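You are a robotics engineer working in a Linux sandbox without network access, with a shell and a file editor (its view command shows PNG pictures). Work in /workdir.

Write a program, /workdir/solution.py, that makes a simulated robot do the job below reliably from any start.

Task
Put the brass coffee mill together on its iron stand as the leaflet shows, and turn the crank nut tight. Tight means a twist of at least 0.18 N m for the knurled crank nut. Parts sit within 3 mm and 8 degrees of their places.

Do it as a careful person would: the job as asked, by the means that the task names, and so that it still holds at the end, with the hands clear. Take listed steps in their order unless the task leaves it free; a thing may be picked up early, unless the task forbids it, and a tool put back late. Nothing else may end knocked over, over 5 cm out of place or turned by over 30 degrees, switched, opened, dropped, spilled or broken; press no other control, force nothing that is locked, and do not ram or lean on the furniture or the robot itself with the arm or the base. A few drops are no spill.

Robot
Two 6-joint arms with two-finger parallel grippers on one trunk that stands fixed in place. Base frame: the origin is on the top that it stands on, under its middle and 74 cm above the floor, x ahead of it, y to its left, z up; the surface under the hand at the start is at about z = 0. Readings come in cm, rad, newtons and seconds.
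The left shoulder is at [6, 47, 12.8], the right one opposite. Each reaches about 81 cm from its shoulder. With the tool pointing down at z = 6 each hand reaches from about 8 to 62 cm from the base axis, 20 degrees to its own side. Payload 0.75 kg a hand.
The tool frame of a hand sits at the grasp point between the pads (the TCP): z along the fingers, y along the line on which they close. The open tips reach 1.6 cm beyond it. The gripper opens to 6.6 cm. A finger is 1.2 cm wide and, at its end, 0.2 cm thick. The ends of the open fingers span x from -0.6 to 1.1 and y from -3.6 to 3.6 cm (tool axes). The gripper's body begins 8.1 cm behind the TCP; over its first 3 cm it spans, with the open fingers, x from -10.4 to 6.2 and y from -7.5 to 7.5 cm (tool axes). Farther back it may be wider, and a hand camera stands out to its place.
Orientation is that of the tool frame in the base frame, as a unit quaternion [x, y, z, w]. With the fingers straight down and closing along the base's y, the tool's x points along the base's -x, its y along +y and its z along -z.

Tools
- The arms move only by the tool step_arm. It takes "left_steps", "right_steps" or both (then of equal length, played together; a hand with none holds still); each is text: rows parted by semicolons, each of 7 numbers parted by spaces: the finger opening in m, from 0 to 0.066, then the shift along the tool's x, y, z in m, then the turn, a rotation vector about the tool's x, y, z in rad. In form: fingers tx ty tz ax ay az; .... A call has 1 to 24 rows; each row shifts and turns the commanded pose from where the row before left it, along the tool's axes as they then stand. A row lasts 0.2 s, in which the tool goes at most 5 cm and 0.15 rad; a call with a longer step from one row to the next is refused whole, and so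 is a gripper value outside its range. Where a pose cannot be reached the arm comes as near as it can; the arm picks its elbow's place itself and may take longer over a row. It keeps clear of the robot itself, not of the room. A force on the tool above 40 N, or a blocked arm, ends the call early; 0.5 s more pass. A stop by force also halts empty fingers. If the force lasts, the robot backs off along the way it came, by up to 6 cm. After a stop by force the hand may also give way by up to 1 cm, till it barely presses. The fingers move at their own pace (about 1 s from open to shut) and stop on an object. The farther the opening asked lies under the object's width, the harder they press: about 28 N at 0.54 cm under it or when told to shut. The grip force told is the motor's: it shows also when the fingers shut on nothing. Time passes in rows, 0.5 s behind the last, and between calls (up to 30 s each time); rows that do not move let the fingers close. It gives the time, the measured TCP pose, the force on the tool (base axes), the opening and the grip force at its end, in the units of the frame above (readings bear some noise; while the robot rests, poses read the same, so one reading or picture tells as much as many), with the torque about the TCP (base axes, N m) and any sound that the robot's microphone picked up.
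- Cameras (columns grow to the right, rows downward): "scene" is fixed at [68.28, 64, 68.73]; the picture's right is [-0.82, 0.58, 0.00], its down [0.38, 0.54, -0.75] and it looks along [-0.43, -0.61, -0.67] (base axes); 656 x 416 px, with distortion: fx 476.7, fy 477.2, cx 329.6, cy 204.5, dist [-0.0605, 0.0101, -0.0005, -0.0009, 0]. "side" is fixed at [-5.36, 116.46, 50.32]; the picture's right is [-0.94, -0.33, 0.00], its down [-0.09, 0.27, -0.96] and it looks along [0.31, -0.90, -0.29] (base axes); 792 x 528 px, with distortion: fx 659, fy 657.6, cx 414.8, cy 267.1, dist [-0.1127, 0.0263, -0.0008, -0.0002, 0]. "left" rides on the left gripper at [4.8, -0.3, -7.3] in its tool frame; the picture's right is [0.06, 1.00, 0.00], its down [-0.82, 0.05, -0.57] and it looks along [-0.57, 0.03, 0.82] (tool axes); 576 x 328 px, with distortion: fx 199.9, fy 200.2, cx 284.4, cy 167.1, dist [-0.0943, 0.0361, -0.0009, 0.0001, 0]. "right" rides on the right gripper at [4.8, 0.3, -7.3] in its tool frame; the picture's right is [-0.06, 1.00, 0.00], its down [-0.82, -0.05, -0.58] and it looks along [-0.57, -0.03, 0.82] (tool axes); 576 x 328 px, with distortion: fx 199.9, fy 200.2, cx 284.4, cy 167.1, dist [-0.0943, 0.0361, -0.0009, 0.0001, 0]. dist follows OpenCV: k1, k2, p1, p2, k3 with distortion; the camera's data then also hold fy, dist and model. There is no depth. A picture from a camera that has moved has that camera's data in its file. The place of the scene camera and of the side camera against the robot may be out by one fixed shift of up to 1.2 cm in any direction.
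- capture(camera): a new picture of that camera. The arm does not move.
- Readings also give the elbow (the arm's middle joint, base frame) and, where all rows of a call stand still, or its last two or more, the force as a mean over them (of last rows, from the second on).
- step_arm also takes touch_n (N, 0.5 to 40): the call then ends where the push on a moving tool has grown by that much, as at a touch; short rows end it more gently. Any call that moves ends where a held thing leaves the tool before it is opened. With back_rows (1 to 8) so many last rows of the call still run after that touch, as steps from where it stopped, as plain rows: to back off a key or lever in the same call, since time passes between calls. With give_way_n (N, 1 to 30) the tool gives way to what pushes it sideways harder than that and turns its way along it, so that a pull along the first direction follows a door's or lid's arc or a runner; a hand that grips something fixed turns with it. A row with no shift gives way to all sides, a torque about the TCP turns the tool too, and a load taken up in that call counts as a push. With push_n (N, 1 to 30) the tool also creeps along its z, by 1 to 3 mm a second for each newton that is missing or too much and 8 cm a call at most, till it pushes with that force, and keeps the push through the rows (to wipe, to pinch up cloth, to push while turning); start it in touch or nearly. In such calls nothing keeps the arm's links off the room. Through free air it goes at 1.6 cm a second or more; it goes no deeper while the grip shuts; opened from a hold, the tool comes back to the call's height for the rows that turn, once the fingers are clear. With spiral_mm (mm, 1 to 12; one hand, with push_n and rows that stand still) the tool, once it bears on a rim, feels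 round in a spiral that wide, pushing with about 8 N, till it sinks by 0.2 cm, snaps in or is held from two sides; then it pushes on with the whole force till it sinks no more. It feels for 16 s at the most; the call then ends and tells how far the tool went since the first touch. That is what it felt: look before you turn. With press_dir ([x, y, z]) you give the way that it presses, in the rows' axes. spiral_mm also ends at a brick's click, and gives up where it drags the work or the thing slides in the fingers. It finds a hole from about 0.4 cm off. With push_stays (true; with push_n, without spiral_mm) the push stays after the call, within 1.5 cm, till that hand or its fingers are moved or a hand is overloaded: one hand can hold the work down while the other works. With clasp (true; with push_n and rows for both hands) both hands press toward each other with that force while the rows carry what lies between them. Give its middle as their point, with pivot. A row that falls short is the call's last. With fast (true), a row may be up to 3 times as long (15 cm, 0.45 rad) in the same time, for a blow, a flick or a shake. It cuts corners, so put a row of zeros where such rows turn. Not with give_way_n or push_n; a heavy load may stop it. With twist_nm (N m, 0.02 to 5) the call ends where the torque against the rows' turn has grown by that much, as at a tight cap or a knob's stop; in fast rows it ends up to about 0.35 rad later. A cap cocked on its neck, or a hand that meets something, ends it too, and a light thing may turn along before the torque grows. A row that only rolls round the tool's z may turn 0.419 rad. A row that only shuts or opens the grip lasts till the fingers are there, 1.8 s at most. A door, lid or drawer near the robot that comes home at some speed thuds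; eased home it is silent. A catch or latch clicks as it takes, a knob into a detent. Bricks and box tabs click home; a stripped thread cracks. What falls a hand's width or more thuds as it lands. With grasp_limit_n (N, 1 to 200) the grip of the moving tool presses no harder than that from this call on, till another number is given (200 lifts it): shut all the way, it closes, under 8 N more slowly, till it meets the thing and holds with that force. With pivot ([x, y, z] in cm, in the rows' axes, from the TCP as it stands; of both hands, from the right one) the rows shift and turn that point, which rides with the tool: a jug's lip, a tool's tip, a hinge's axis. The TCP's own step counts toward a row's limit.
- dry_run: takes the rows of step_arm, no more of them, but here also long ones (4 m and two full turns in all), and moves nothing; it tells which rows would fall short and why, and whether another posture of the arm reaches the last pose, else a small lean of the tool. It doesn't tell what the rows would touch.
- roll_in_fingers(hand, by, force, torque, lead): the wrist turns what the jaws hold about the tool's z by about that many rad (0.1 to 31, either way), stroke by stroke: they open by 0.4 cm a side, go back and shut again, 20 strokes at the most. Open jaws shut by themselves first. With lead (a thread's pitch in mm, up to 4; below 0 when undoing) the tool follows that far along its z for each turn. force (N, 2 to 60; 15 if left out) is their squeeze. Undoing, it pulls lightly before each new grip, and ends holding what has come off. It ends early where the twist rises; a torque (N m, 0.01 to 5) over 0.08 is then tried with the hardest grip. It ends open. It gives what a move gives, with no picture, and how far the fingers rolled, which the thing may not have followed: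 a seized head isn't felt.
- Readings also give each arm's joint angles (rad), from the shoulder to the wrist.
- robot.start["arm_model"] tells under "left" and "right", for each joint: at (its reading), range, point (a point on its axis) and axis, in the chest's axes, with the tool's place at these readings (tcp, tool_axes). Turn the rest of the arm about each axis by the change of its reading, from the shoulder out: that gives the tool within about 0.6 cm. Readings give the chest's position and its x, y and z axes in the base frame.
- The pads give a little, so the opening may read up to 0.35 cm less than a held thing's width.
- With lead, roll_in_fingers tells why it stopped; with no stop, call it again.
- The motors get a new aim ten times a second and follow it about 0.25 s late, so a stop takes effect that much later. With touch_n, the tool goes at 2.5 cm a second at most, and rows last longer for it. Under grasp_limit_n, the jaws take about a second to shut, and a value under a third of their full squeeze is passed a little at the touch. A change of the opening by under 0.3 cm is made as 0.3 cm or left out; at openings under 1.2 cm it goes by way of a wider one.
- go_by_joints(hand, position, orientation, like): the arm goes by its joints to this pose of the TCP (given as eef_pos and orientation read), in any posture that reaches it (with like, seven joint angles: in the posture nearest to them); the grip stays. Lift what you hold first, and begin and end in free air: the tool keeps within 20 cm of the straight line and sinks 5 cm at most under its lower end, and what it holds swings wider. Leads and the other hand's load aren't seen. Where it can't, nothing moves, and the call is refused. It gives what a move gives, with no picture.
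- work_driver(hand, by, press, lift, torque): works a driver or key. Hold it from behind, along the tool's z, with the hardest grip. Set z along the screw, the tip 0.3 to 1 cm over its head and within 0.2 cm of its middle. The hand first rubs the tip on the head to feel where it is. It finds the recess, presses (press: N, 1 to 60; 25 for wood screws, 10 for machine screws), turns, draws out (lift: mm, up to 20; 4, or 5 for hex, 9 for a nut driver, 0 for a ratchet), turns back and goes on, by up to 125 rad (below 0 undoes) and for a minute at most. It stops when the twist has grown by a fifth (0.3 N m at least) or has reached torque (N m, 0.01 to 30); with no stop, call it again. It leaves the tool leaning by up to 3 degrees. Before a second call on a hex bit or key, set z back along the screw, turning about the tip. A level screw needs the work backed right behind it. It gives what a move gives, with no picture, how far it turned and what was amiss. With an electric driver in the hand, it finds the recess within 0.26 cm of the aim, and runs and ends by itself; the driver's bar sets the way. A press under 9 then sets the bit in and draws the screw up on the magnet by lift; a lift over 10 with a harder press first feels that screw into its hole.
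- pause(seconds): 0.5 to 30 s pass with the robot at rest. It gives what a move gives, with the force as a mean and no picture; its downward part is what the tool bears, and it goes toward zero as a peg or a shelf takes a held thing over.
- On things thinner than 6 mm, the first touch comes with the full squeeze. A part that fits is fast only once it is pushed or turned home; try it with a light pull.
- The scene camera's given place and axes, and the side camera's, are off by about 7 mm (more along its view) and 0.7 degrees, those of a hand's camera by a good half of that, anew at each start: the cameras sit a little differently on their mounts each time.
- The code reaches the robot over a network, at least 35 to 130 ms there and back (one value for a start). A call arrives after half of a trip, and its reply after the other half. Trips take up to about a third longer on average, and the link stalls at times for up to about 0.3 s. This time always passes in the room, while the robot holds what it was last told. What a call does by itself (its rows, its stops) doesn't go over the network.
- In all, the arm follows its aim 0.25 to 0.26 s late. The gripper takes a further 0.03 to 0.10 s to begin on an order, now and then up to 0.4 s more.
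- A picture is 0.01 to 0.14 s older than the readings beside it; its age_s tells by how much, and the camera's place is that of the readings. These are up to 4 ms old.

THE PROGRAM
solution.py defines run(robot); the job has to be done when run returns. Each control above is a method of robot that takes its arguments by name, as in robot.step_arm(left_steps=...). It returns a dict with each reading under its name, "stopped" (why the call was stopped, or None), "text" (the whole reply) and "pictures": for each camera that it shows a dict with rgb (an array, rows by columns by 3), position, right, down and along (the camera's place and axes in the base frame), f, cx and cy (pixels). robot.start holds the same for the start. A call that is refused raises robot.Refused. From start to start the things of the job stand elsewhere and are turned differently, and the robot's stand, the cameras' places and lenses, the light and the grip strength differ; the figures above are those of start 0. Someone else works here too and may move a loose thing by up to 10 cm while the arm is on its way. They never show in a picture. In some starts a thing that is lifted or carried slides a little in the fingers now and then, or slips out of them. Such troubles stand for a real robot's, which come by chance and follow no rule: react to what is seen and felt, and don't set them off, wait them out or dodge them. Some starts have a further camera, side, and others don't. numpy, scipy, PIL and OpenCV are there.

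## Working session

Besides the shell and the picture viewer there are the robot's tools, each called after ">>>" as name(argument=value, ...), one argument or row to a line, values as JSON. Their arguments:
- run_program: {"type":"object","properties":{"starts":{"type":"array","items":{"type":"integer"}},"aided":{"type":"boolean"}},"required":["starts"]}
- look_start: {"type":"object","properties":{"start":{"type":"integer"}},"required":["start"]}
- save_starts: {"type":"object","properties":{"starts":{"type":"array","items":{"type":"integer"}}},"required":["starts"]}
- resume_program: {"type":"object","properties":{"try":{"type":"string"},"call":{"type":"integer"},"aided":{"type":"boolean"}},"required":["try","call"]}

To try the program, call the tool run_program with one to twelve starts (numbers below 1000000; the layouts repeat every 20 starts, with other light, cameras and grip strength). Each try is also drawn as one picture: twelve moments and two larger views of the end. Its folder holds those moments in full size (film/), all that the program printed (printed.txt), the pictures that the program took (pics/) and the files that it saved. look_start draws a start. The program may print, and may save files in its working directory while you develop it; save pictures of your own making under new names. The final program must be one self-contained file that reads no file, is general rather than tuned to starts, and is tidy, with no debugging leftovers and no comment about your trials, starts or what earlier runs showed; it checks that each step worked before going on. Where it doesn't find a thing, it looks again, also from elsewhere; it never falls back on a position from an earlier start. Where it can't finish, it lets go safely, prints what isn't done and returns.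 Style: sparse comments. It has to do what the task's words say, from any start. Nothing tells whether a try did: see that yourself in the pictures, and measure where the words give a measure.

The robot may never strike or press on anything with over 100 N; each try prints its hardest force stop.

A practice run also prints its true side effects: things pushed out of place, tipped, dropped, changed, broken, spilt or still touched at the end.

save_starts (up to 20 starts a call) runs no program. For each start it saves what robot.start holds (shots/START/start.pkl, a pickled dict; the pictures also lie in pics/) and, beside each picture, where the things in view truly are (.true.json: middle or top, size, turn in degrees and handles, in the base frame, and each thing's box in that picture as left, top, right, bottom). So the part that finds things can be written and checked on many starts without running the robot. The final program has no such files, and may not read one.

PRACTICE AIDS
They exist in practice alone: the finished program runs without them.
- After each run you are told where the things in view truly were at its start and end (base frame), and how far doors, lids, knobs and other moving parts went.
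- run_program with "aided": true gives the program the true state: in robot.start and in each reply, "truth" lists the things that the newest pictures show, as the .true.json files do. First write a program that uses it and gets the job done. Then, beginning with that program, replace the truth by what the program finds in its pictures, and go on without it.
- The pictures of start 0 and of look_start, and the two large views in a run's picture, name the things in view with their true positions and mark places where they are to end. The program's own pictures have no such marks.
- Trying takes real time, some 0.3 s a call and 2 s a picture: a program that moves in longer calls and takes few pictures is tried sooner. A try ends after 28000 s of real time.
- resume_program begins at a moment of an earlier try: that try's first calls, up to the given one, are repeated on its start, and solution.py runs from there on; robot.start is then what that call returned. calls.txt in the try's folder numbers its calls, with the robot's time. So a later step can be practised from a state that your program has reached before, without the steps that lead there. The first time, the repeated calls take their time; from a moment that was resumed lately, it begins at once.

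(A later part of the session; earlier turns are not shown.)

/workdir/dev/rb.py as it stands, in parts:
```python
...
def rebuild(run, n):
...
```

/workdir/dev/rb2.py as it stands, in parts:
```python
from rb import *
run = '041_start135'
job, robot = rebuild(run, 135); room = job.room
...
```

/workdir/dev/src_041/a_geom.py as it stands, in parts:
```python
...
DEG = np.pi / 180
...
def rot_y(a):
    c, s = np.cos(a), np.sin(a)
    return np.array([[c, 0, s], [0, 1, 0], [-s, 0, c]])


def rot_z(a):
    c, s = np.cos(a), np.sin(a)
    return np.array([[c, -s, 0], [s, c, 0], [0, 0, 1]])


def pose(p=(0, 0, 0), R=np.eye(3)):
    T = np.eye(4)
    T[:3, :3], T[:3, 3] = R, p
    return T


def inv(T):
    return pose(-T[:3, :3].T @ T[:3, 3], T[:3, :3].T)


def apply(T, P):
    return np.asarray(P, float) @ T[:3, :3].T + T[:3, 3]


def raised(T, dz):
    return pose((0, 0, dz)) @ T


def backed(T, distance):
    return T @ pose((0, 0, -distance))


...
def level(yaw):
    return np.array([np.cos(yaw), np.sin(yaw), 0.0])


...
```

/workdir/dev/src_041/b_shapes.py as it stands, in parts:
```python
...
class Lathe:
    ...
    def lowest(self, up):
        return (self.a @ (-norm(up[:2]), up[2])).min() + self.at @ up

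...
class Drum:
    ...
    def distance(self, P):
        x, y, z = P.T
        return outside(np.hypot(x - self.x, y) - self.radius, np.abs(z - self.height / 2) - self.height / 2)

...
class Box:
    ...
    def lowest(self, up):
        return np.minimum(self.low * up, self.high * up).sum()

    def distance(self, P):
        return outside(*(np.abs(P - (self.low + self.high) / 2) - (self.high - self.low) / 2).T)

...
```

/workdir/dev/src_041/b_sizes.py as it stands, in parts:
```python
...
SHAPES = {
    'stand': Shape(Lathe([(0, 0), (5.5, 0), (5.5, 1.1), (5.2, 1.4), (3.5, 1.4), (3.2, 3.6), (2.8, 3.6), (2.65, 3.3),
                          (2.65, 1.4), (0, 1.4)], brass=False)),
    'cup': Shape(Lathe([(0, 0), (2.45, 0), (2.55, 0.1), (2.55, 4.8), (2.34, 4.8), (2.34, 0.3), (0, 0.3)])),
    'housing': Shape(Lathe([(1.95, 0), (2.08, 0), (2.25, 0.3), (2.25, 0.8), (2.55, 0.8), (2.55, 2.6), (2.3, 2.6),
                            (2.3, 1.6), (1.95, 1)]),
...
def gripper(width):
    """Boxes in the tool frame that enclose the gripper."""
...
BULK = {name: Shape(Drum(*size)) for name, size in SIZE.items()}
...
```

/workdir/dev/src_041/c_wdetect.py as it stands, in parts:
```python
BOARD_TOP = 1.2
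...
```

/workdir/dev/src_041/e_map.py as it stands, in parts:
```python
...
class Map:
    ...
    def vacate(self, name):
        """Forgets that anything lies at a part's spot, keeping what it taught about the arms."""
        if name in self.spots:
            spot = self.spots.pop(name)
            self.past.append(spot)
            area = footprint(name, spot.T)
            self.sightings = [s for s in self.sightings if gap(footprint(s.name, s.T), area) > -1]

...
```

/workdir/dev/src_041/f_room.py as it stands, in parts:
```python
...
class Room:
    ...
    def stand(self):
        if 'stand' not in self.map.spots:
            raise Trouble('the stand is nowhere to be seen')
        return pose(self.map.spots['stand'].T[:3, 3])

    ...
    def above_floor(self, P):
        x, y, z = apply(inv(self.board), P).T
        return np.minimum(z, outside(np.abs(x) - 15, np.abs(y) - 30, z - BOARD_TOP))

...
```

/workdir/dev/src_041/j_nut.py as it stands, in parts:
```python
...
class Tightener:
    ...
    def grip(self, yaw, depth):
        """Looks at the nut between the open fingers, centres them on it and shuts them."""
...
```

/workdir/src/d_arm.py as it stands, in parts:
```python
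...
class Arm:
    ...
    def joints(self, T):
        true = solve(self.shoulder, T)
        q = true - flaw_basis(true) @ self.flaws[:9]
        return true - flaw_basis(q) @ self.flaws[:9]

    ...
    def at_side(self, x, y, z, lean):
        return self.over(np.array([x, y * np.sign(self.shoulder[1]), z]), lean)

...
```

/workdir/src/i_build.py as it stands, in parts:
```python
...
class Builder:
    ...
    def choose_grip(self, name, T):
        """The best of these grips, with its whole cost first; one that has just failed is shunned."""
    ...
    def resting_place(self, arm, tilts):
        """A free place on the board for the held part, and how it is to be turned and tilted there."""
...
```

```bash
cd /workdir && cat > dev/rb4.py <<'EOF'
from rb import *
run = '041_start135'
job, robot = rebuild(run, 135); room = job.room; b = job.builder
room.holder = room.map.spots['spindle'].T; room.map.vacate('spindle')
for arm in room.arms: arm.q = arm.joints(arm.at_side(20, 36, 26, 0)); arm.opening = 6.6
def lying(mid, yaw):
    T = pose(R=rot_z(yaw) @ rot_y(95 * DEG)) @ pose((0, 0, -6.85)); T = raised(T, -SHAPES['spindle'].lowest(T))
    return pose([*mid, BOARD_TOP]) @ T
def report(T):
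    t0 = time.time(); cost, arm, grip, width, righting = b.choose_grip('spindle', T); G = T @ grip
    skin = gripper(3.0).skin; free = room.distance(np.vstack([apply(backed(G, d), skin) for d in (0, 3, 6)]), ['spindle']).min()
    out = 'cost %.1f %s move=%d lean %.0f/%.0f room %.1f' % (cost, arm.side, righting, np.arccos(-grip[2, 2]) / DEG, np.arccos(-G[2, 2]) / DEG, free)
    if righting and cost < np.inf:
        arm.part, arm.hold, arm.grip_width = 'spindle', inv(grip), 0.9
        U = b.resting_place(arm, [95]); arm.part = None
        c2, a2, g2, _, r2 = b.choose_grip('spindle', U)
        out += ' -> own room %.1f next cost %.1f %s move=%d' % (room.distance(apply(U, BULK['spindle'].skin)).min(), c2, a2.side, r2)
    return out + ' %.1fs' % (time.time() - t0)
print('135:', report(lying((38.3, -15.0), np.arctan2(9, 10))))
r = np.random.default_rng(1); n = 0
while n < 24:
    a = r.uniform(0, 6.28); T = lying(room.stand[:2, 3] + r.uniform(6, 14) * level(a)[:2], r.uniform(0, 6.28))
    if room.distance(apply(T, BULK['spindle'].skin)).min() > 0 and room.above_floor(apply(T, [(0, 0, 1), (0, 0, 13)])).max() < 1.6:
        n += 1; print(apply(T, (0, 0, 6.85))[:2].round(0), report(T))
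EOF
cd dev && python3 rb4.py | grep -v "^set down"
```

```text
135: cost 10.1 right move=1 lean 90/5 room 2.0 -> own room 1.7 next cost 3.0 left move=0 1.7s
[33.  5.] cost 10.4 left move=1 lean 95/15 room 2.3 -> own room 2.0 next cost 2.9 left move=0 2.3s
[33.  2.] cost 16.9 left move=1 lean 90/16 room 0.4 -> own room 2.3 next cost 3.5 left move=0 2.1s
[ 36. -16.] cost 12.9 right move=1 lean 90/16 room 1.1 -> own room 3.1 next cost 3.2 left move=0 1.7s
[45. -1.] cost 11.0 left move=1 lean 110/15 room 2.1 -> own room 2.4 next cost 2.8 left move=0 2.1s
[ 28. -10.] cost 14.0 right move=1 lean 90/16 room 0.6 -> own room 2.1 next cost 3.1 left move=0 1.7s
[25. -6.] cost 16.2 right move=0 lean 50/47 room 0.5 0.8s
[42.  5.] cost 10.6 left move=1 lean 95/15 room 3.2 -> own room 2.8 next cost 2.8 left move=0 2.2s
[46. -3.] cost 11.2 right move=1 lean 90/16 room 1.7 -> own room 2.1 next cost 3.1 left move=0 1.5s
[39.  3.] cost 9.8 left move=0 lean 56/39 room 0.7 0.7s
[ 32. -12.] cost 15.8 right move=1 lean 90/16 room 0.4 -> own room 3.1 next cost 3.2 left move=0 1.8s
[43.  2.] cost 8.4 left move=0 lean 56/39 room 1.1 0.7s
[ 33. -16.] cost 33.7 right move=0 lean 50/45 room -0.2 0.8s
[29.  4.] cost 8.1 left move=0 lean 56/39 room 0.6 0.9s
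[42. -2.] cost 15.0 left move=1 lean 125/30 room 0.8 -> own room 2.4 next cost 2.8 left move=0 2.1s
[ 32. -12.] cost 19.6 right move=1 lean 90/16 room 0.3 -> own room 3.1 next cost 3.2 left move=0 1.9s
[ 24. -12.] cost 5.7 right move=0 lean 50/45 room 4.0 0.9s
[31.  3.] cost 13.1 left move=1 lean 95/15 room 1.0 -> own room 1.7 next cost 3.5 left move=0 2.2s
[47. -7.] cost 12.2 right move=1 lean 85/10 room 1.2 -> own room 1.7 next cost 3.0 left move=0 1.6s
[ 35. -16.] cost 14.0 right move=1 lean 90/16 room 0.8 -> own room 3.1 next cost 3.2 left move=0 1.8s
[ 31. -14.] cost 10.4 right move=1 lean 90/5 room 1.7 -> own room 1.7 next cost 3.0 left move=0 1.8s
[27. -5.] cost 13.9 left move=1 lean 90/5 room 0.7 -> own room 2.0 next cost 3.5 left move=0 2.2s
[ 40. -13.] cost 13.2 right move=1 lean 90/16 room 0.9 -> own room 2.1 next cost 3.1 left move=0 1.7s
[31.  3.] cost 10.4 left move=1 lean 95/15 room 2.2 -> own room 2.0 next cost 2.9 left move=0 2.3s
[39.  8.] cost 12.7 left move=1 lean 95/15 room 1.0 -> own room 2.0 next cost 2.9 left move=0 2.2s
```

```bash
cd /workdir && ls && md5sum solution.py dev/final_041.py && wc -l src/* && diff -rq src dev/src_041; cat mk.sh final.sh; cat dev/devlib.py
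```

```text
__pycache__
dev
final.sh
mk.sh
pics
runs
shots
solution.py
src
start0
1e7e36f6cfc591f4024da76502840623  solution.py
1e7e36f6cfc591f4024da76502840623  dev/final_041.py
   112 src/a_geom.py
   145 src/b_shapes.py
    63 src/b_sizes.py
   146 src/c_vision.py
   181 src/c_wdetect.py
   278 src/d_arm.py
   115 src/e_map.py
   148 src/f_room.py
   167 src/g_gauge.py
   192 src/h_job.py
   332 src/i_build.py
   197 src/j_nut.py
    85 src/k_run.py
  2161 total
Files src/d_arm.py and dev/src_041/d_arm.py differ
Files src/g_gauge.py and dev/src_041/g_gauge.py differ
Files src/i_build.py and dev/src_041/i_build.py differ
#!/bin/bash
# usage: mk.sh extra files...
cd /workdir; cat src/*.py "$@" > solution.py; python3 -m py_compile solution.py
#!/bin/bash
cd /workdir; cat src/*.py | grep -v '# DEV$' | python3 -c "import sys; sys.stdout.write(sys.stdin.read().rstrip() + '\n')" > solution.py
python3 -m py_compile solution.py && python3 dev/lint.py solution.py

# ---- DEV helpers
import pickle, time, traceback
np.set_printoptions(suppress=True, linewidth=220, precision=2)
NAMES = dict(stand='iron mill stand', cup='brass grounds cup', housing='brass burr housing', spindle='steel burr spindle', ring='steel ring burr', barrel='engraved hopper barrel', bearing='spoked spindle bearing', cover='domed mill cover', crank='brass mill crank', nut='knurled crank nut')
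SHORT = {v: k for k, v in NAMES.items()}
LOG, TRUTH, SPY = [], {}, []
class Spy:
    def __init__(s, robot):
        s.robot, s.start, s.Refused, s.n, s.pics, s.t = robot, robot.start, robot.Refused, 0, 0, 0
        s.note(robot.start); SPY[:] = [s]
    def note(s, r):
        for t in r.get('truth') or []:
            if t['name'] in SHORT: TRUTH[SHORT[t['name']]] = t
    def __getattr__(s, name):
        def call(**kw):
            r = getattr(s.robot, name)(**kw); s.n += 1; s.note(r); s.t = r.get('t', s.t)
            if r.get('stopped'): note('  STOPPED', r['stopped'].replace('; the commanded pose is now the measured one', ''))
            snd = [l for l in r.get('text', '').split('\n') if not l.startswith(('left', 'right', 'chest', 't:', 'taken', 'stops so far')) and l != r.get('stopped')]
            if snd: note('  TEXT', snd)
            if s.n > MAX_CALLS + 100: raise Enough()
            if name == 'capture':
                s.pics += 1; LOG.append(dict(call=s.n, cam=kw['camera'], truth={k: dict(v) for k, v in TRUTH.items()}, fits=[]))
            return r
        return call
def note(*a):
    if SPY: print('[%d]' % SPY[0].n, *a, file=open('notes.txt', 'a'))
    else: print(*a)
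def tstr(n):
    t = TRUTH.get(n); return '| true %s t%s y%.0f' % (t['centre'], t['tilt'], t['yaw']) if t else ''
def swing(a, b):
    k = np.cross(a, b)
    return rot(unit(k) * np.arctan2(norm(k), np.dot(a, b)))
def dev_fit(result, uv, w):
    result.uv, result.w = uv, w
    return result
def tpose(n, truth=None, axis=UP):
    t = (truth or TRUTH)[n]; c = np.array(t['centre'], float) - axis * SIZE[n][1] / 2
    R = swing(UP, axis) @ rot_z(t['yaw'] * DEG)
    if n == 'crank': c -= R[:, 0] * 3.6
    return pose(c, R)
def overlay(view, fits):
    if LOG: LOG[-1].update(T=view.T.copy(), hidden=np.packbits(view.hidden > 0.5), fits=[dict(T=f.T, score=f.score, uv=getattr(f, 'uv', np.zeros((0, 2))).astype(np.float32), w=getattr(f, 'w', np.zeros(0)).astype(np.float16)) for f in fits])
def note_map(job, names=None):
    out = []
    for n in names or SHAPES:
        sp = job.map.spots.get(n)
        out.append('%s %s' % (n, 'MISSING' if sp is None else '%.2f%s%s' % (sp.support, ' t%.0f' % (tilt(sp.T) / DEG) if tilt(sp.T) > 0.1 else '', ' e%.1f' % norm(sp.T[:3, 3] - tpose(n, axis=sp.T[:3, 2])[:3, 3]) if n in TRUTH else ' %s' % sp.T[:3, 3].round(0))))
    note('map', ', '.join(out))
def note_grasp(arm, name, G):
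    note('grasp miss', inv(arm.tool)[:3, :3] @ (apply(G, PAD) - apply(arm.tool, PAD)))
def note_gauge(g, part, mate, target, height, scores, trust):
    true = ''
    if g.name in TRUTH and mate in TRUTH:
        U = g.room.stack[mate]; m = tpose(mate, axis=U[:3, 2]); t = tpose(g.name, axis=part[:3, 2])[:3, 3] - apply(m, (0, 0, height - U[2, 3]))
        true = 'true %s t%s/%s' % (t, TRUTH[g.name]['tilt'], TRUTH[mate]['tilt'])
    note('gauge', g.name, mate, part[:3, 3] - target, 't%.1f' % (tilt(part) / DEG), true, (100 * scores).astype(int).tolist(), '' if min(trust) > 0.4 else 'trust %s' % np.array(trust).round(1))
def note_verdicts(name, verdicts):
    note('verdict', name, ' '.join('%.0f:t%.0f,y%.0f(%.2f)' % (w, tilt(f.T) / DEG, np.arctan2(f.T[1, 2], f.T[0, 2]) / DEG, f.score) for w, f in sorted(verdicts, key=lambda v: -v[0])[:5]), tstr(name))
def nut_truth():
    if 'nut' not in TRUTH or 'crank' not in TRUTH: return ''
    return '| n-c %d cr %d t%d %s' % (wrap(TRUTH['nut']['yaw'] - TRUTH['crank']['yaw'], 360), TRUTH['crank']['yaw'], TRUTH['crank']['tilt'], TRUTH['nut']['centre'])
def true_offsets():
    return '| ' + ' '.join('%s %d,%d' % (n[:3], *np.round(10 * (np.array(TRUTH[n]['centre']) - TRUTH['stand']['centre'])[:2])) for n in ('cup', 'housing', 'barrel', 'bearing', 'cover', 'nut') if n in TRUTH)
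class Pick(pickle.Pickler):
    def persistent_id(s, o):
        if isinstance(o, Spy): return 'robot'
        if isinstance(o, type) and globals().get(o.__name__) is o and o.__module__ == Job.__module__: return o.__name__
class Unpick(pickle.Unpickler):
    def persistent_load(s, n): return (SPY[0] if SPY else None) if n == 'robot' else globals()[n]
def checkpoint(job, name):
    arms = job.room.arms; keep = [(a.view.img, a.reply) for a in arms]
    for a in arms: a.view.img, a.reply = None, {k: v for k, v in a.reply.items() if k != 'pictures'}
    with open('state_%s_%d.pkl' % (name, SPY[0].n), 'wb') as f: Pick(f).dump((job, TRUTH, SPY[0].n))
    for a, (i, r) in zip(arms, keep): a.view.img, a.reply = i, r
    note('CHECKPOINT', name, 't %.0f cpu %.0f' % (SPY[0].t, time.process_time()))
MOVES = []
_play = Arm.play
def play(s, aims, **o):
    rec = dict(n=SPY[0].n if SPY else 0, side=s.side, part=s.part, aim0=s.aim.copy(), q0=s.q.copy(), aims=np.array(aims), way=s.way.copy(), opts=o, opening=s.opening)
    try: return _play(s, aims, **o)
    finally: MOVES.append(dict(rec, q=s.q.copy(), stopped=s.reply.get('stopped'), force=s.reply[s.side + '_contact_force'], torque=s.reply[s.side + '_wrist_torque'], width=s.width, tool=s.tool))
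Arm.play = play
RESUME, STOP_AT, MAX_CALLS = None, None, 1400
class Enough(BaseException): pass
_checkpoint = checkpoint
def checkpoint(job, name):
    _checkpoint(job, name)
    if name == STOP_AT or SPY[0].n > MAX_CALLS: raise Enough()
_run, _Job = run, Job
def run(robot):
    global Job
    spy = Spy(robot)
    try:
        if RESUME:
            job, truth, spy.n = Unpick(open(RESUME, 'rb')).load(); TRUTH.update(truth)
            Scout.survey = lambda s: None
            _Job.__init__ = lambda s, robot: s.__dict__.update(job.__dict__)
        _run(spy)
    except Enough: pass
    except Exception: print(traceback.format_exc()[-900:])
    finally:
        pickle.dump(LOG, open('log.pkl', 'wb')); pickle.dump(MOVES, open('moves.pkl', 'wb'))
        print('END calls %d pics %d cpu %.0f' % (spy.n, spy.pics, time.process_time()), ' '.join('%s%s' % (n[:3], TRUTH[n]['centre']) for n in TRUTH if n in ('stand', 'cover', 'nut')))
```

```bash
cd /workdir && diff -ru dev/src_041 src | head -500
```

```text
diff -ru dev/src_041/d_arm.py src/d_arm.py
--- dev/src_041/d_arm.py	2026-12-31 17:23:04.234794998 +0000
+++ src/d_arm.py	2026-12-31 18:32:26.013033502 +0000
@@ -198,6 +198,8 @@
                 self.follow([self.q + self.wrist_step(self.q, point, 0.9 * miss)])
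             else:
                 break
+            if self.reply['stopped']:
+                raise Trouble('the %s hand has run into something' % self.side)
 
     def lower(self, point, depth, mouth=None):
         """Takes a point of the tool down, this deep or until it is held up; returns how deep it got.
diff -ru dev/src_041/g_gauge.py src/g_gauge.py
--- dev/src_041/g_gauge.py	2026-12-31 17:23:04.234862108 +0000
+++ src/g_gauge.py	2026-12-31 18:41:22.678254734 +0000
@@ -1,5 +1,8 @@
 # ---------------------------------------------------------------- gauging a fit
 
+TALL = ('cup', 'spindle', 'barrel')  # these can slide a long way in the fingers without falling out
+
+
 def best_fit(view, shape, T, spread, good=0.5, **options):
     """Fits a shape, and tries again more widely while the fit is poor."""
     found = fit(view, shape, T, np.array(spread), **options)
@@ -42,17 +45,21 @@
         self.towers = {eye: room.stand for eye in room.arms}
         self.doubt, self.score = 0.5, 0.0
 
-    def fits(self, eye, part, mate):
+    def seen_by(self, eye, T):
+        """A pose that the working hand's camera gives, shifted to where this hand's camera has it."""
+        high = (0, 0, T[2, 3] - self.towers[self.arm][2, 3])
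+        return pose(apply(self.towers[eye], high) - apply(self.towers[self.arm], high)) @ T
+
+    def fits(self, view, part, mate):
         """The tower, the mate and the part in one camera's picture."""
-        view, stack, arm = eye.look(), self.room.stack, self.arm
+        eye, stack, arm = view.arm, self.room.stack, self.arm
         shift = pose(self.towers[eye][:3, 3] - self.towers[arm][:3, 3])
         hand = [] if eye is arm else [(arm.shape, shift @ arm.tool)]
         tower = best_fit(view, tower_shape(stack), self.towers[eye], spread_of('stand', self.doubt, 0.01, 0.25), 0.42,
                          others=hand + [(SHAPES[self.name], shift @ part)])
         if tower.score > 0.36:
             self.towers[eye] = tower.T
-        high = (0, 0, part[2, 3] - self.towers[arm][2, 3])
-        part = pose(apply(self.towers[eye], high) - apply(self.towers[arm], high)) @ part if hand else part
+        part = self.seen_by(eye, part)
         places = {name: self.towers[eye] @ T for name, T in stack.items()}
         around = [(SHAPES[name], T) for name, T in places.items() if name != mate and abs(T[2, 3] - part[2, 3]) < 9]
         own = best_fit(view, SHAPES[self.name], part, spread_of(self.name, 0.2 if hand else 0.12, 0.04), 0.42,
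@@ -60,16 +67,34 @@
         under = fit(view, SHAPES[mate], places[mate], np.array(spread_of(mate, 0.07, 0.02)),
                     others=hand + around + [(SHAPES[self.name], own.T)])
         overlay(view, [tower, under, own])  # DEV
-        return view, (tower, under, own)
+        return tower, under, own
+
+    def measure(self, views, part, mate):
+        """The fits in both pictures, their scores, and the part's pose in the first."""
+        first = self.fits(views[0], part, mate)
+        part = first[2].T if first[2].score > 0.4 else part
+        fits = [first, self.fits(views[1], part, mate)]
+        return fits, np.array([[found.score for found in row] for row in fits]), part
+
+    def slipped(self, views, part):
+        """The pose of a held part that has slid along its axis or swung about the pads."""
+        pads, spread = self.arm.tool @ pose(PAD), np.array(spread_of(self.name, 0.2, 0.04))
+        guesses = [pads @ pose(R=rot_y(swing * DEG)) @ inv(pads) @ part @ pose(slide * UP)
+                   for slide, swing in itertools.product(np.linspace(-3.6, 1.2, 9), range(-42, 43, 6))]
+        return max(guesses, key=lambda T: sum(
+            fit(view, SHAPES[self.name], self.seen_by(view.arm, T), spread, held=bool(view.arm.part), tries=300).score
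+            for view in views))
 
     def __call__(self, part, mate, height):
         """The part's pose, and the point on the mate's axis at this height over the stand's foot."""
-        stack, pictures = self.room.stack, []
-        for eye in (self.arm, self.arm.other):
-            pictures.append(self.fits(eye, part, mate))
-            if eye is self.arm and pictures[0][1][2].score > 0.4:
-                part = pictures[0][1][2].T
-        scores = np.array([[found.score for found in fits] for _, fits in pictures])
+        stack, views = self.room.stack, [self.arm.look(), self.arm.other.look()]
+        pictures, scores, part = self.measure(views, part, mate)
+        if self.arm.part in TALL and scores[:, 2].min() < 0.5:
+            again = self.measure(views, self.slipped(views, part), mate)
+            note('slipped?', scores[:, 2], again[1][:, 2])  # DEV
+            gain = again[1][:, 2] - scores[:, 2]
+            if gain.sum() > 0.05 and gain[0] > -0.03:
+                pictures, scores, part = again
         if scores[:, 0].max() < 0.36:
             raise Lost('stand', self.room.stand[:3, 3])
         self.doubt, self.score = 0.25, scores[:, 2].max()
@@ -83,12 +108,12 @@
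                   (select[2], np.zeros(6), spread_of(self.name, 0.4, 0.1)),
                   (select[3], np.zeros(6), [1.0] * 3 + [0.012] * 3)]
         seen = []
-        for second, (view, fits) in enumerate(pictures):
+        for second, (view, fits) in enumerate(zip(views, pictures)):
             ray = point - view.T[:3, 3]
             noise = np.diag([0.025] * 3 + [0.006] * 3) ** 2
             noise[:3, :3] += 0.012 ** 2 * np.outer(ray, ray)
             for k, found in enumerate(fits):
-                if found.score > 0.33:
+                if found.score > (0.44 if (self.name, k) == ('spindle', 2) and self.score > 0.5 else 0.33):
                     A = about(found.T, point)
                     W = np.linalg.inv(np.linalg.inv(A.T @ found.info @ A / 3 + 1e-4 * np.eye(6)) + noise)
                     seen.append((select[k] + second * select[3], motion(poses[k], found.T, point), W))
diff -ru dev/src_041/i_build.py src/i_build.py
--- dev/src_041/i_build.py	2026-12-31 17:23:04.234903278 +0000
+++ src/i_build.py	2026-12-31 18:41:22.682309807 +0000
@@ -21,7 +21,7 @@
 STEPS = {
     'cup': Step(1.4, [('stand', 3.6, 0.25)], 3.4, (20, 10, 30, 40), 5.1),
     'housing': Step(5.4, [('cup', 6.2, 0.25)], 1.8, (20, 10, 30, 40), 5.1),
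-    'spindle': Step(5.6, [('housing', 6.6, 0.2)], 5.5, (32, 40, 50, 56), 1.0),
+    'spindle': Step(5.6, [('housing', 8.0, 0.5), ('housing', 6.6, 0.2)], 5.5, (32, 40, 50, 56), 1.0),
     'ring': Step(7.0, [('spindle', TIP, 0.5), ('housing', 8.0, 0.2)], 2.0, (32, 40), 4.4),
     'barrel': Step(8.0, [('spindle', TIP, 0.6), ('ring', 9.4, 0.2)], 5.3, (25, 15, 35, 45), 5.1),
     'bearing': Step(14.4, [('spindle', TIP, 0.2), ('barrel', 15.0, 0.15)], 2.15, (20, 10, 30, 40), 1.8),
@@ -48,16 +48,12 @@
     return pose(FALLEN[name].handle, attitude(yaw, lean)) @ pose(-PAD)
 
 
-def needs_righting(name, T):
-    return toppled(T) and name != 'spindle'
-
-
 class Builder:
     """Takes the parts one by one and puts them on the tower."""
 
     def __init__(self, scout):
         self.scout, self.room, self.map, self.stack = scout, scout.room, scout.map, scout.room.stack
-        self.square, self.righting = None, False
+        self.square, self.righting, self.failed = None, False, []
 
     def holding(self, arm, name, hold, foot, turn=0.0):
         """The tool's pose that holds a part upright at this point, the crank in line with the spindle's square."""
@@ -87,21 +83,27 @@
             cost += 30 * max(0, 0.05 - self.room.above_floor(P).min())
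         return cost
 
-    def choose_grip(self, name, T):
-        """The cost, the arm, the grip and the part's width in it that are best for a part that lies at T."""
-        options, leans, righting = [], STEPS[name].leans, needs_righting(name, T)
-        grip_at, width = (handle_pose, FALLEN[name].width) if righting else (grip_pose, STEPS[name].width)
+    def grips(self, name, T):
+        """Each grip on a part that lies at T: its later cost, arm, pose, width, and whether it is only for righting."""
+        step, yaws = STEPS[name], np.arctan2(T[2, 1], T[2, 0]) + np.arange(0, 360, 15) * DEG
         if name == 'crank':
-            yaws = np.array([0, np.pi]) + np.pi / 2 * righting
-        else:
-            yaws = np.arctan2(T[2, 1], T[2, 0]) + np.arange(0, 360, 15) * DEG
-        for arm, lean in itertools.product(self.room.arms, range(-145, 146, 5) if righting else leans):
-            if righting:
-                later = max(0, abs(lean - 4) - 40) / 15 + max(0, abs(lean - 4) - 52) / 5
-            else:
-                later = self.placing_cost(arm, name, inv(grip_at(name, 0, lean * DEG))) + abs(lean - leans[0]) / 15
-            for grip in [grip_at(name, yaw, lean * DEG) for yaw in yaws]:
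-                options.append((self.grip_cost(arm, name, T @ grip, opening_for(width)) + later, arm, grip, width))
+            yaws = np.array([0, np.pi]) + np.pi / 2 * toppled(T)
+        for arm, lean in itertools.product(self.room.arms, step.leans * (name == 'spindle' or not toppled(T))):
+            later = self.placing_cost(arm, name, inv(grip_pose(name, 0, lean * DEG))) + abs(lean - step.leans[0]) / 15
+            yield from ((later, arm, grip_pose(name, yaw, lean * DEG), step.width, False) for yaw in yaws)
+        for arm, lean in itertools.product(self.room.arms, range(-145, 146, 5) if toppled(T) else ()):
+            later = max(0, abs(lean - 4) - 40) / 15 + max(0, abs(lean - 4) - 52) / 5
+            if name == 'spindle':
+                later = 10 + abs(abs(lean) - 90) / 20  # it is only moved to where there is more room
+            yield from ((later, arm, handle_pose(name, yaw, lean * DEG), FALLEN[name].width, True) for yaw in yaws)
+
+    def choose_grip(self, name, T):
+        """The best of these grips, with its whole cost first; one that has just failed is shunned."""
+        options = []
+        for later, arm, grip, width, righting in self.grips(name, T):
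+            later += sum(8 for old in self.failed if norm((T @ grip - old) * (4, 4, 4, 1)) < 3.5)
+            cost = later + self.grip_cost(arm, name, T @ grip, opening_for(width))
+            options.append((cost, arm, grip, width, righting))
         return min(options, key=lambda option: option[0])
 
     def aim_crank(self, arm):
@@ -125,8 +127,7 @@
             self.scout.inspect(name)
         spot = self.map.spots[name]
         spot.T = self.room.surfaced(spot.T, spot.T[:3, 3] + UP)
-        self.righting = needs_righting(name, spot.T)
-        cost, arm, grip, width = self.choose_grip(name, spot.T)
+        cost, arm, grip, width, self.righting = self.choose_grip(name, spot.T)
         note('grip', name, arm.side, 'lean %.0f/%.0f' % (np.arccos(-grip[2, 2]) / DEG, np.arccos(-(spot.T @ grip)[2, 2]) / DEG), 'cost %.1f' % cost, arm.joints(spot.T @ grip))  # DEV
         if cost == np.inf:
             raise Trouble('the %s is out of reach' % name)
@@ -136,6 +137,7 @@
             busy = [arm.joints(backed(spot.T @ grip, d)) for d in (0, 6)] + self.postures(arm, name, inv(grip))
             self.scout.watch(arm.other, STEPS[name].watch_height, busy)
         arm.opening = opening_for(width)
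+        self.failed.append(spot.T @ grip)
         self.room.go(arm, backed(spot.T @ grip, 6))
         for shift, back in ((0.4, 2.0), (0.2, 0.0)):
             lean = shift / max(4, SIZE[name][1]) if spot.floor is None else 0.015
@@ -149,10 +151,14 @@
         if name == 'spindle' and self.room.holder is None and not toppled(spot.T):
             self.room.holder = spot.T
         self.map.vacate(name)
+        self.failed.clear()
         arm.part, arm.hold, arm.grip_width = name, inv(arm.tool) @ spot.T, arm.width
         arm.follow([arm.nearest(raised(arm.tool, dz)) for dz in (0.8, 1.6, 2.6, 4.0)])
-        view = arm.look()
-        found = best_fit(view, SHAPES[name], arm.tool @ arm.hold, spread_of(name, 0.2, 0.05), held=True)
+        view, spread = arm.look(), spread_of(name, 0.2, 0.05)
+        found = best_fit(view, SHAPES[name], arm.tool @ arm.hold, spread, held=True)
+        if name in TALL and found.score < 0.55:
+            slipped = Gauge(self.room, arm, name).slipped([view], arm.tool @ arm.hold)
+            found = max(found, best_fit(view, SHAPES[name], slipped, spread, held=True), key=lambda found: found.score)
         overlay(view, [found])  # DEV
         note('held', name, arm.width, (inv(arm.tool) @ found.T - arm.hold)[:3, 3], 'tilt %.0f score %.2f' % (tilt(found.T) / DEG, found.score), tstr(name))  # DEV
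         if found.score > 0.4:
@@ -175,6 +181,11 @@
             for k in np.argsort(costs)[:12]:
                 U = pose(places[k]) @ T
                 cost = self.grip_cost(arm, name, U @ inv(arm.hold), opening_for(arm.grip_width + 0.15))
+                if cost < np.inf:
+                    cost += 10 * max(0, 1.5 - room.distance(apply(U, BULK[name].skin)).min())
+                if cost < np.inf and name == 'spindle':
+                    G = U @ grip_pose(name, np.arctan2(-U[2, 1], -U[2, 0]), 50 * DEG)
+                    cost += min(OUT_OF_REACH, *(self.grip_cost(hand, name, G, 3.0) for hand in room.arms))
                 options.append((cost + costs[k] + angle / 8, U))
         cost, T = min(options, key=lambda option: option[0])
         note('set down', name, 'tilt %.0f lean %.0f cost %.1f' % (tilt(T) / DEG, np.arccos(-(T @ inv(arm.hold))[2, 2]) / DEG, cost), apply(T, middle), arm.joints(T @ inv(arm.hold)))  # DEV
@@ -203,8 +214,10 @@
         for tries in range(8):
             part, target = gauge(arm.tool @ arm.hold, mate, height)
             miss = part[:3, 3] - target - aside
-            over = np.clip(miss[2], 0.55, min(0.6 + norm(miss[:2]), 2.0))
-            goal = self.holding(arm, arm.part, arm.hold, target + aside + over * UP, turn)
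+            over = np.clip(miss[2], 0.55, min(0.6 + norm(miss[:2]), 2.0)) * UP
+            if norm(miss[:2]) > 1.5 and miss[2] < 1.2:
+                over = np.r_[miss[:2], 2.2]  # it hangs too low to pass over the mate, so it goes up first
+            goal = self.holding(arm, arm.part, arm.hold, target + aside + over, turn)
             skew = norm(rotvec(goal[:3, :3] @ arm.tool[:3, :3].T))
             close = norm(miss[:2]) < allowance + 0.02 * tries and 0.22 < miss[2] < 0.7 + 3 * allowance
             if close and skew < (2.5 + 0.5 * tries) * DEG:
@@ -231,8 +244,9 @@
                 part, mouth = gauge(arm.tool @ arm.hold, mate, height)
                 miss = part[:3, 3] - mouth
                 foot = height + miss[2]
+                inside = miss[2] < (-0.4 if gauge.name == 'spindle' else -0.05) and norm(miss[:2]) < 0.25
                 # A part that is well in sinks the rest of the way once the fingers are off it, or is pressed home.
-                if (foot < end + 0.3 or again and last) and miss[2] < -0.05 and norm(miss[:2]) < 0.25:
+                if (foot < end + 0.3 or again and last) and inside:
                     return
                 if last and attempt > 1 and gauge.name in RIMS and miss[2] < 0.15 and norm(miss[:2]) < 0.12:
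                     return
```

```bash
cd /workdir && ls -la runs | tail -15; ls runs/$(ls runs | tail -1); grep -rIl "UTC" runs --include=*.txt 2>/dev/null | head
```

```text
drwxr-xr-x   4 agent agent 4096 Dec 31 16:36 040_start23
drwxr-xr-x   4 agent agent 4096 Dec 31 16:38 040_start31
drwxr-xr-x   4 agent agent 4096 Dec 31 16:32 040_start34
drwxr-xr-x   4 agent agent 4096 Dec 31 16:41 040_start37
drwxr-xr-x   4 agent agent 4096 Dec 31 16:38 040_start9
drwxr-xr-x   4 agent agent 4096 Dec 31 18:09 041_start120
drwxr-xr-x   4 agent agent 4096 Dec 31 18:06 041_start121
drwxr-xr-x   4 agent agent 4096 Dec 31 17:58 041_start122
drwxr-xr-x   4 agent agent 4096 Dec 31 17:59 041_start125
drwxr-xr-x   4 agent agent 4096 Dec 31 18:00 041_start126
drwxr-xr-x   4 agent agent 4096 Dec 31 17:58 041_start128
drwxr-xr-x   4 agent agent 4096 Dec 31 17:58 041_start130
drwxr-xr-x   4 agent agent 4096 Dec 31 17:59 041_start133
drwxr-xr-x   4 agent agent 4096 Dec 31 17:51 041_start135
drwxr-xr-x   4 agent agent 4096 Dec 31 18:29 041_start139
calls.txt
film
film.png
pics
printed.txt
solution.py
```

>>> save_starts(
  starts=[140],
)

```text
shots/140: start.pkl, pics/000_scene.true.json, pics/000_right.true.json, pics/000_left.true.json, pics/000_side.true.json
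```

>>> run_program(
  starts=[124],
)

```text
start 124: the program ran to its end; ended at 1033 s after 942 calls; force stops 0; side effects: none; picture: runs/044_start124/film.png
truly, at the start (base frame, cm): iron mill stand middle [21.1, 1.2, 3.0], turned -136.0 degrees; brass grounds cup middle [22.7, 16.2, 3.6], turned 74.0 degrees; brass burr housing middle [19.0, 25.0, 2.5], turned -90.0 degrees; steel burr spindle middle [34.0, -11.0, 8.4], turned -90.0 degrees; steel ring burr middle [19.0, -11.0, 2.4], turned -90.0 degrees; engraved hopper barrel middle [36.0, 11.2, 4.7], turned -15.0 degrees; spoked spindle bearing middle [33.7, 34.3, 1.7], turned -91.0 degrees; domed mill cover middle [41.4, -25.2, 2.1], turned 116.0 degrees; brass mill crank middle [37.0, -2.3, 2.9], turned 29.0 degrees; knurled crank nut middle [28.6, -13.0, 2.1], turned 61.0 degrees; white prep board middle [27.0, 2.0, 1.3], turned -90.0 degrees; coffee mill leaflet middle [52.8, 2.0, 13.3], turned -90.0 degrees; olive soap middle [34.0, -41.0, 1.4], turned -90.0 degrees
truly, at the end (base frame, cm): iron mill stand middle [21.1, 1.2, 3.0], turned -136.0 degrees; brass grounds cup middle [21.1, 1.1, 5.0], turned 60.0 degrees; brass burr housing middle [21.1, 1.1, 7.9], turned -83.0 degrees; steel burr spindle middle [21.1, 1.1, 13.7], turned -39.0 degrees; steel ring burr middle [21.2, 1.1, 9.4], turned -134.0 degrees; engraved hopper barrel middle [21.1, 1.2, 12.7], turned -44.0 degrees; spoked spindle bearing middle [21.0, 1.2, 17.0], turned 173.0 degrees; domed mill cover middle [21.0, 1.2, 17.4], turned 143.0 degrees; brass mill crank middle [17.8, 2.8, 20.2], turned 152.0 degrees; knurled crank nut middle [20.9, 1.2, 20.5], turned -38.0 degrees; oblong dish middle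 [26.0, -41.0, 1.0], turned -90.0 degrees; olive soap middle [34.0, -41.0, 1.4], turned -90.0 degrees; checked napkin middle [52.3, -40.9, 2.9], its own corners [[54.6, -41.9, 0.1], [50.4, -53.5, 0.1], [56.9, -43.1, 0.8], [51.5, -27.6, 0.1]], 17% lying open; white prep board middle [27.0, 2.0, 1.3], turned -90.0 degrees
Setback: the ring has fallen
The mill is put together and its nut is tight.
```

```bash
cd /workdir && md5sum solution.py dev/final_041.py && ls runs | tail -4 && cat runs/044_start124/printed.txt
```

```text
1e7e36f6cfc591f4024da76502840623  solution.py
1e7e36f6cfc591f4024da76502840623  dev/final_041.py
041_start133
041_start135
041_start139
044_start124
Setback: the ring has fallen
The mill is put together and its nut is tight.
```

View /workdir/runs/044_start124/film.png

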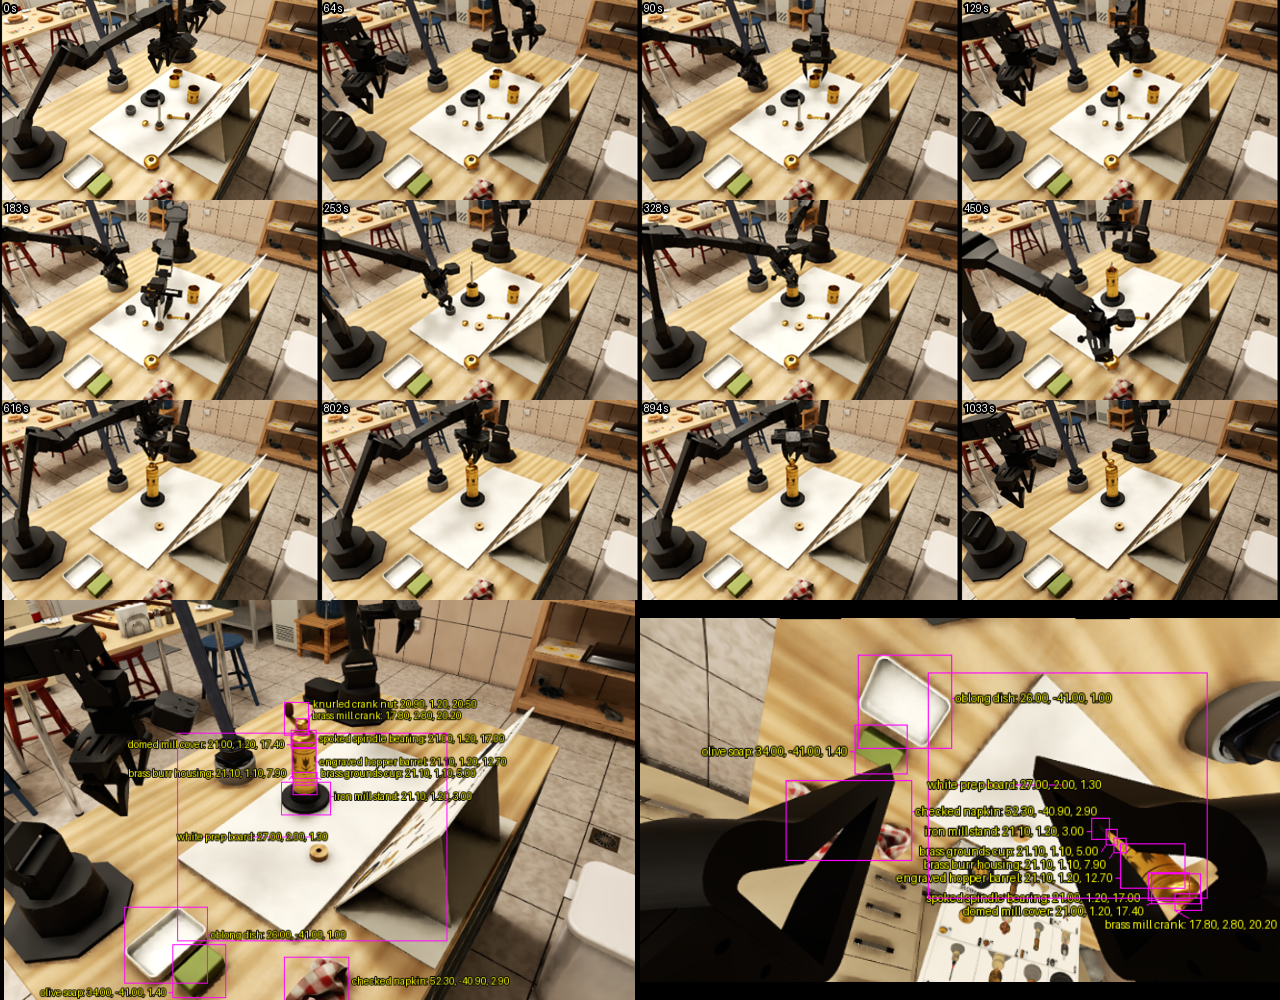

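```bash
cd /workdir && python3 -m py_compile solution.py && python3 dev/lint.py solution.py; grep -nE "open\(|pickle|truth|DEV|np\.load|imread" solution.py; grep -nE "^(import|from) " solution.py; for d in runs/041_start* runs/044_start124; do echo "== $d $(cmp -s $d/solution.py solution.py && echo same-file)"; cat $d/printed.txt; done
```

```text
undefined []
2085 lines
2:import collections
3:import copy
4:import functools
5:import itertools
7:import cv2
8:import numpy as np
9:from scipy.spatial.transform import Rotation
== runs/041_start120 same-file
The mill is put together and its nut is tight.
== runs/041_start121 same-file
The mill is put together and its nut is tight.
== runs/041_start122 same-file
Setback: the ring has fallen
The mill is put together and its nut is tight.
== runs/041_start125 same-file
The mill is put together and its nut is tight.
== runs/041_start126 same-file
Setback: the nut has fallen
The mill is put together and its nut is tight.
== runs/041_start128 same-file
Setback: the housing has fallen
The mill is put together and its nut is tight.
== runs/041_start130 same-file
Setback: the bearing has fallen
Setback: the cover has fallen
The mill is put together and its nut is tight.
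== runs/041_start133 same-file
Setback: the bearing is not where it was
The mill is put together and its nut is tight.
== runs/041_start135 same-file
Setback: the spindle has fallen
Setback: the spindle is not where it was
Setback: the spindle is not where it was
Setback: the spindle is not where it was
Setback: the spindle is not where it was
Setback: the spindle is not where it was
Setback: the spindle is out of reach
Setback: the spindle is not where it was
Setback: the spindle is out of reach
Setback: the spindle is not where it was
Giving up: the spindle is not where it was
Not done: put on the spindle, put on the ring, put on the barrel, put on the bearing, put on the cover, put on the crank, put on the nut, tighten the nut
== runs/041_start139 same-file
Setback: the stand is not where it was
Setback: the crank is not where it was
Setback: the crank has fallen
Setback: the crank is not on its seat
Setback: the crank is not on its seat
The mill is put together and its nut is tight.
== runs/044_start124 same-file
Setback: the ring has fallen
The mill is put together and its nut is tight.
```

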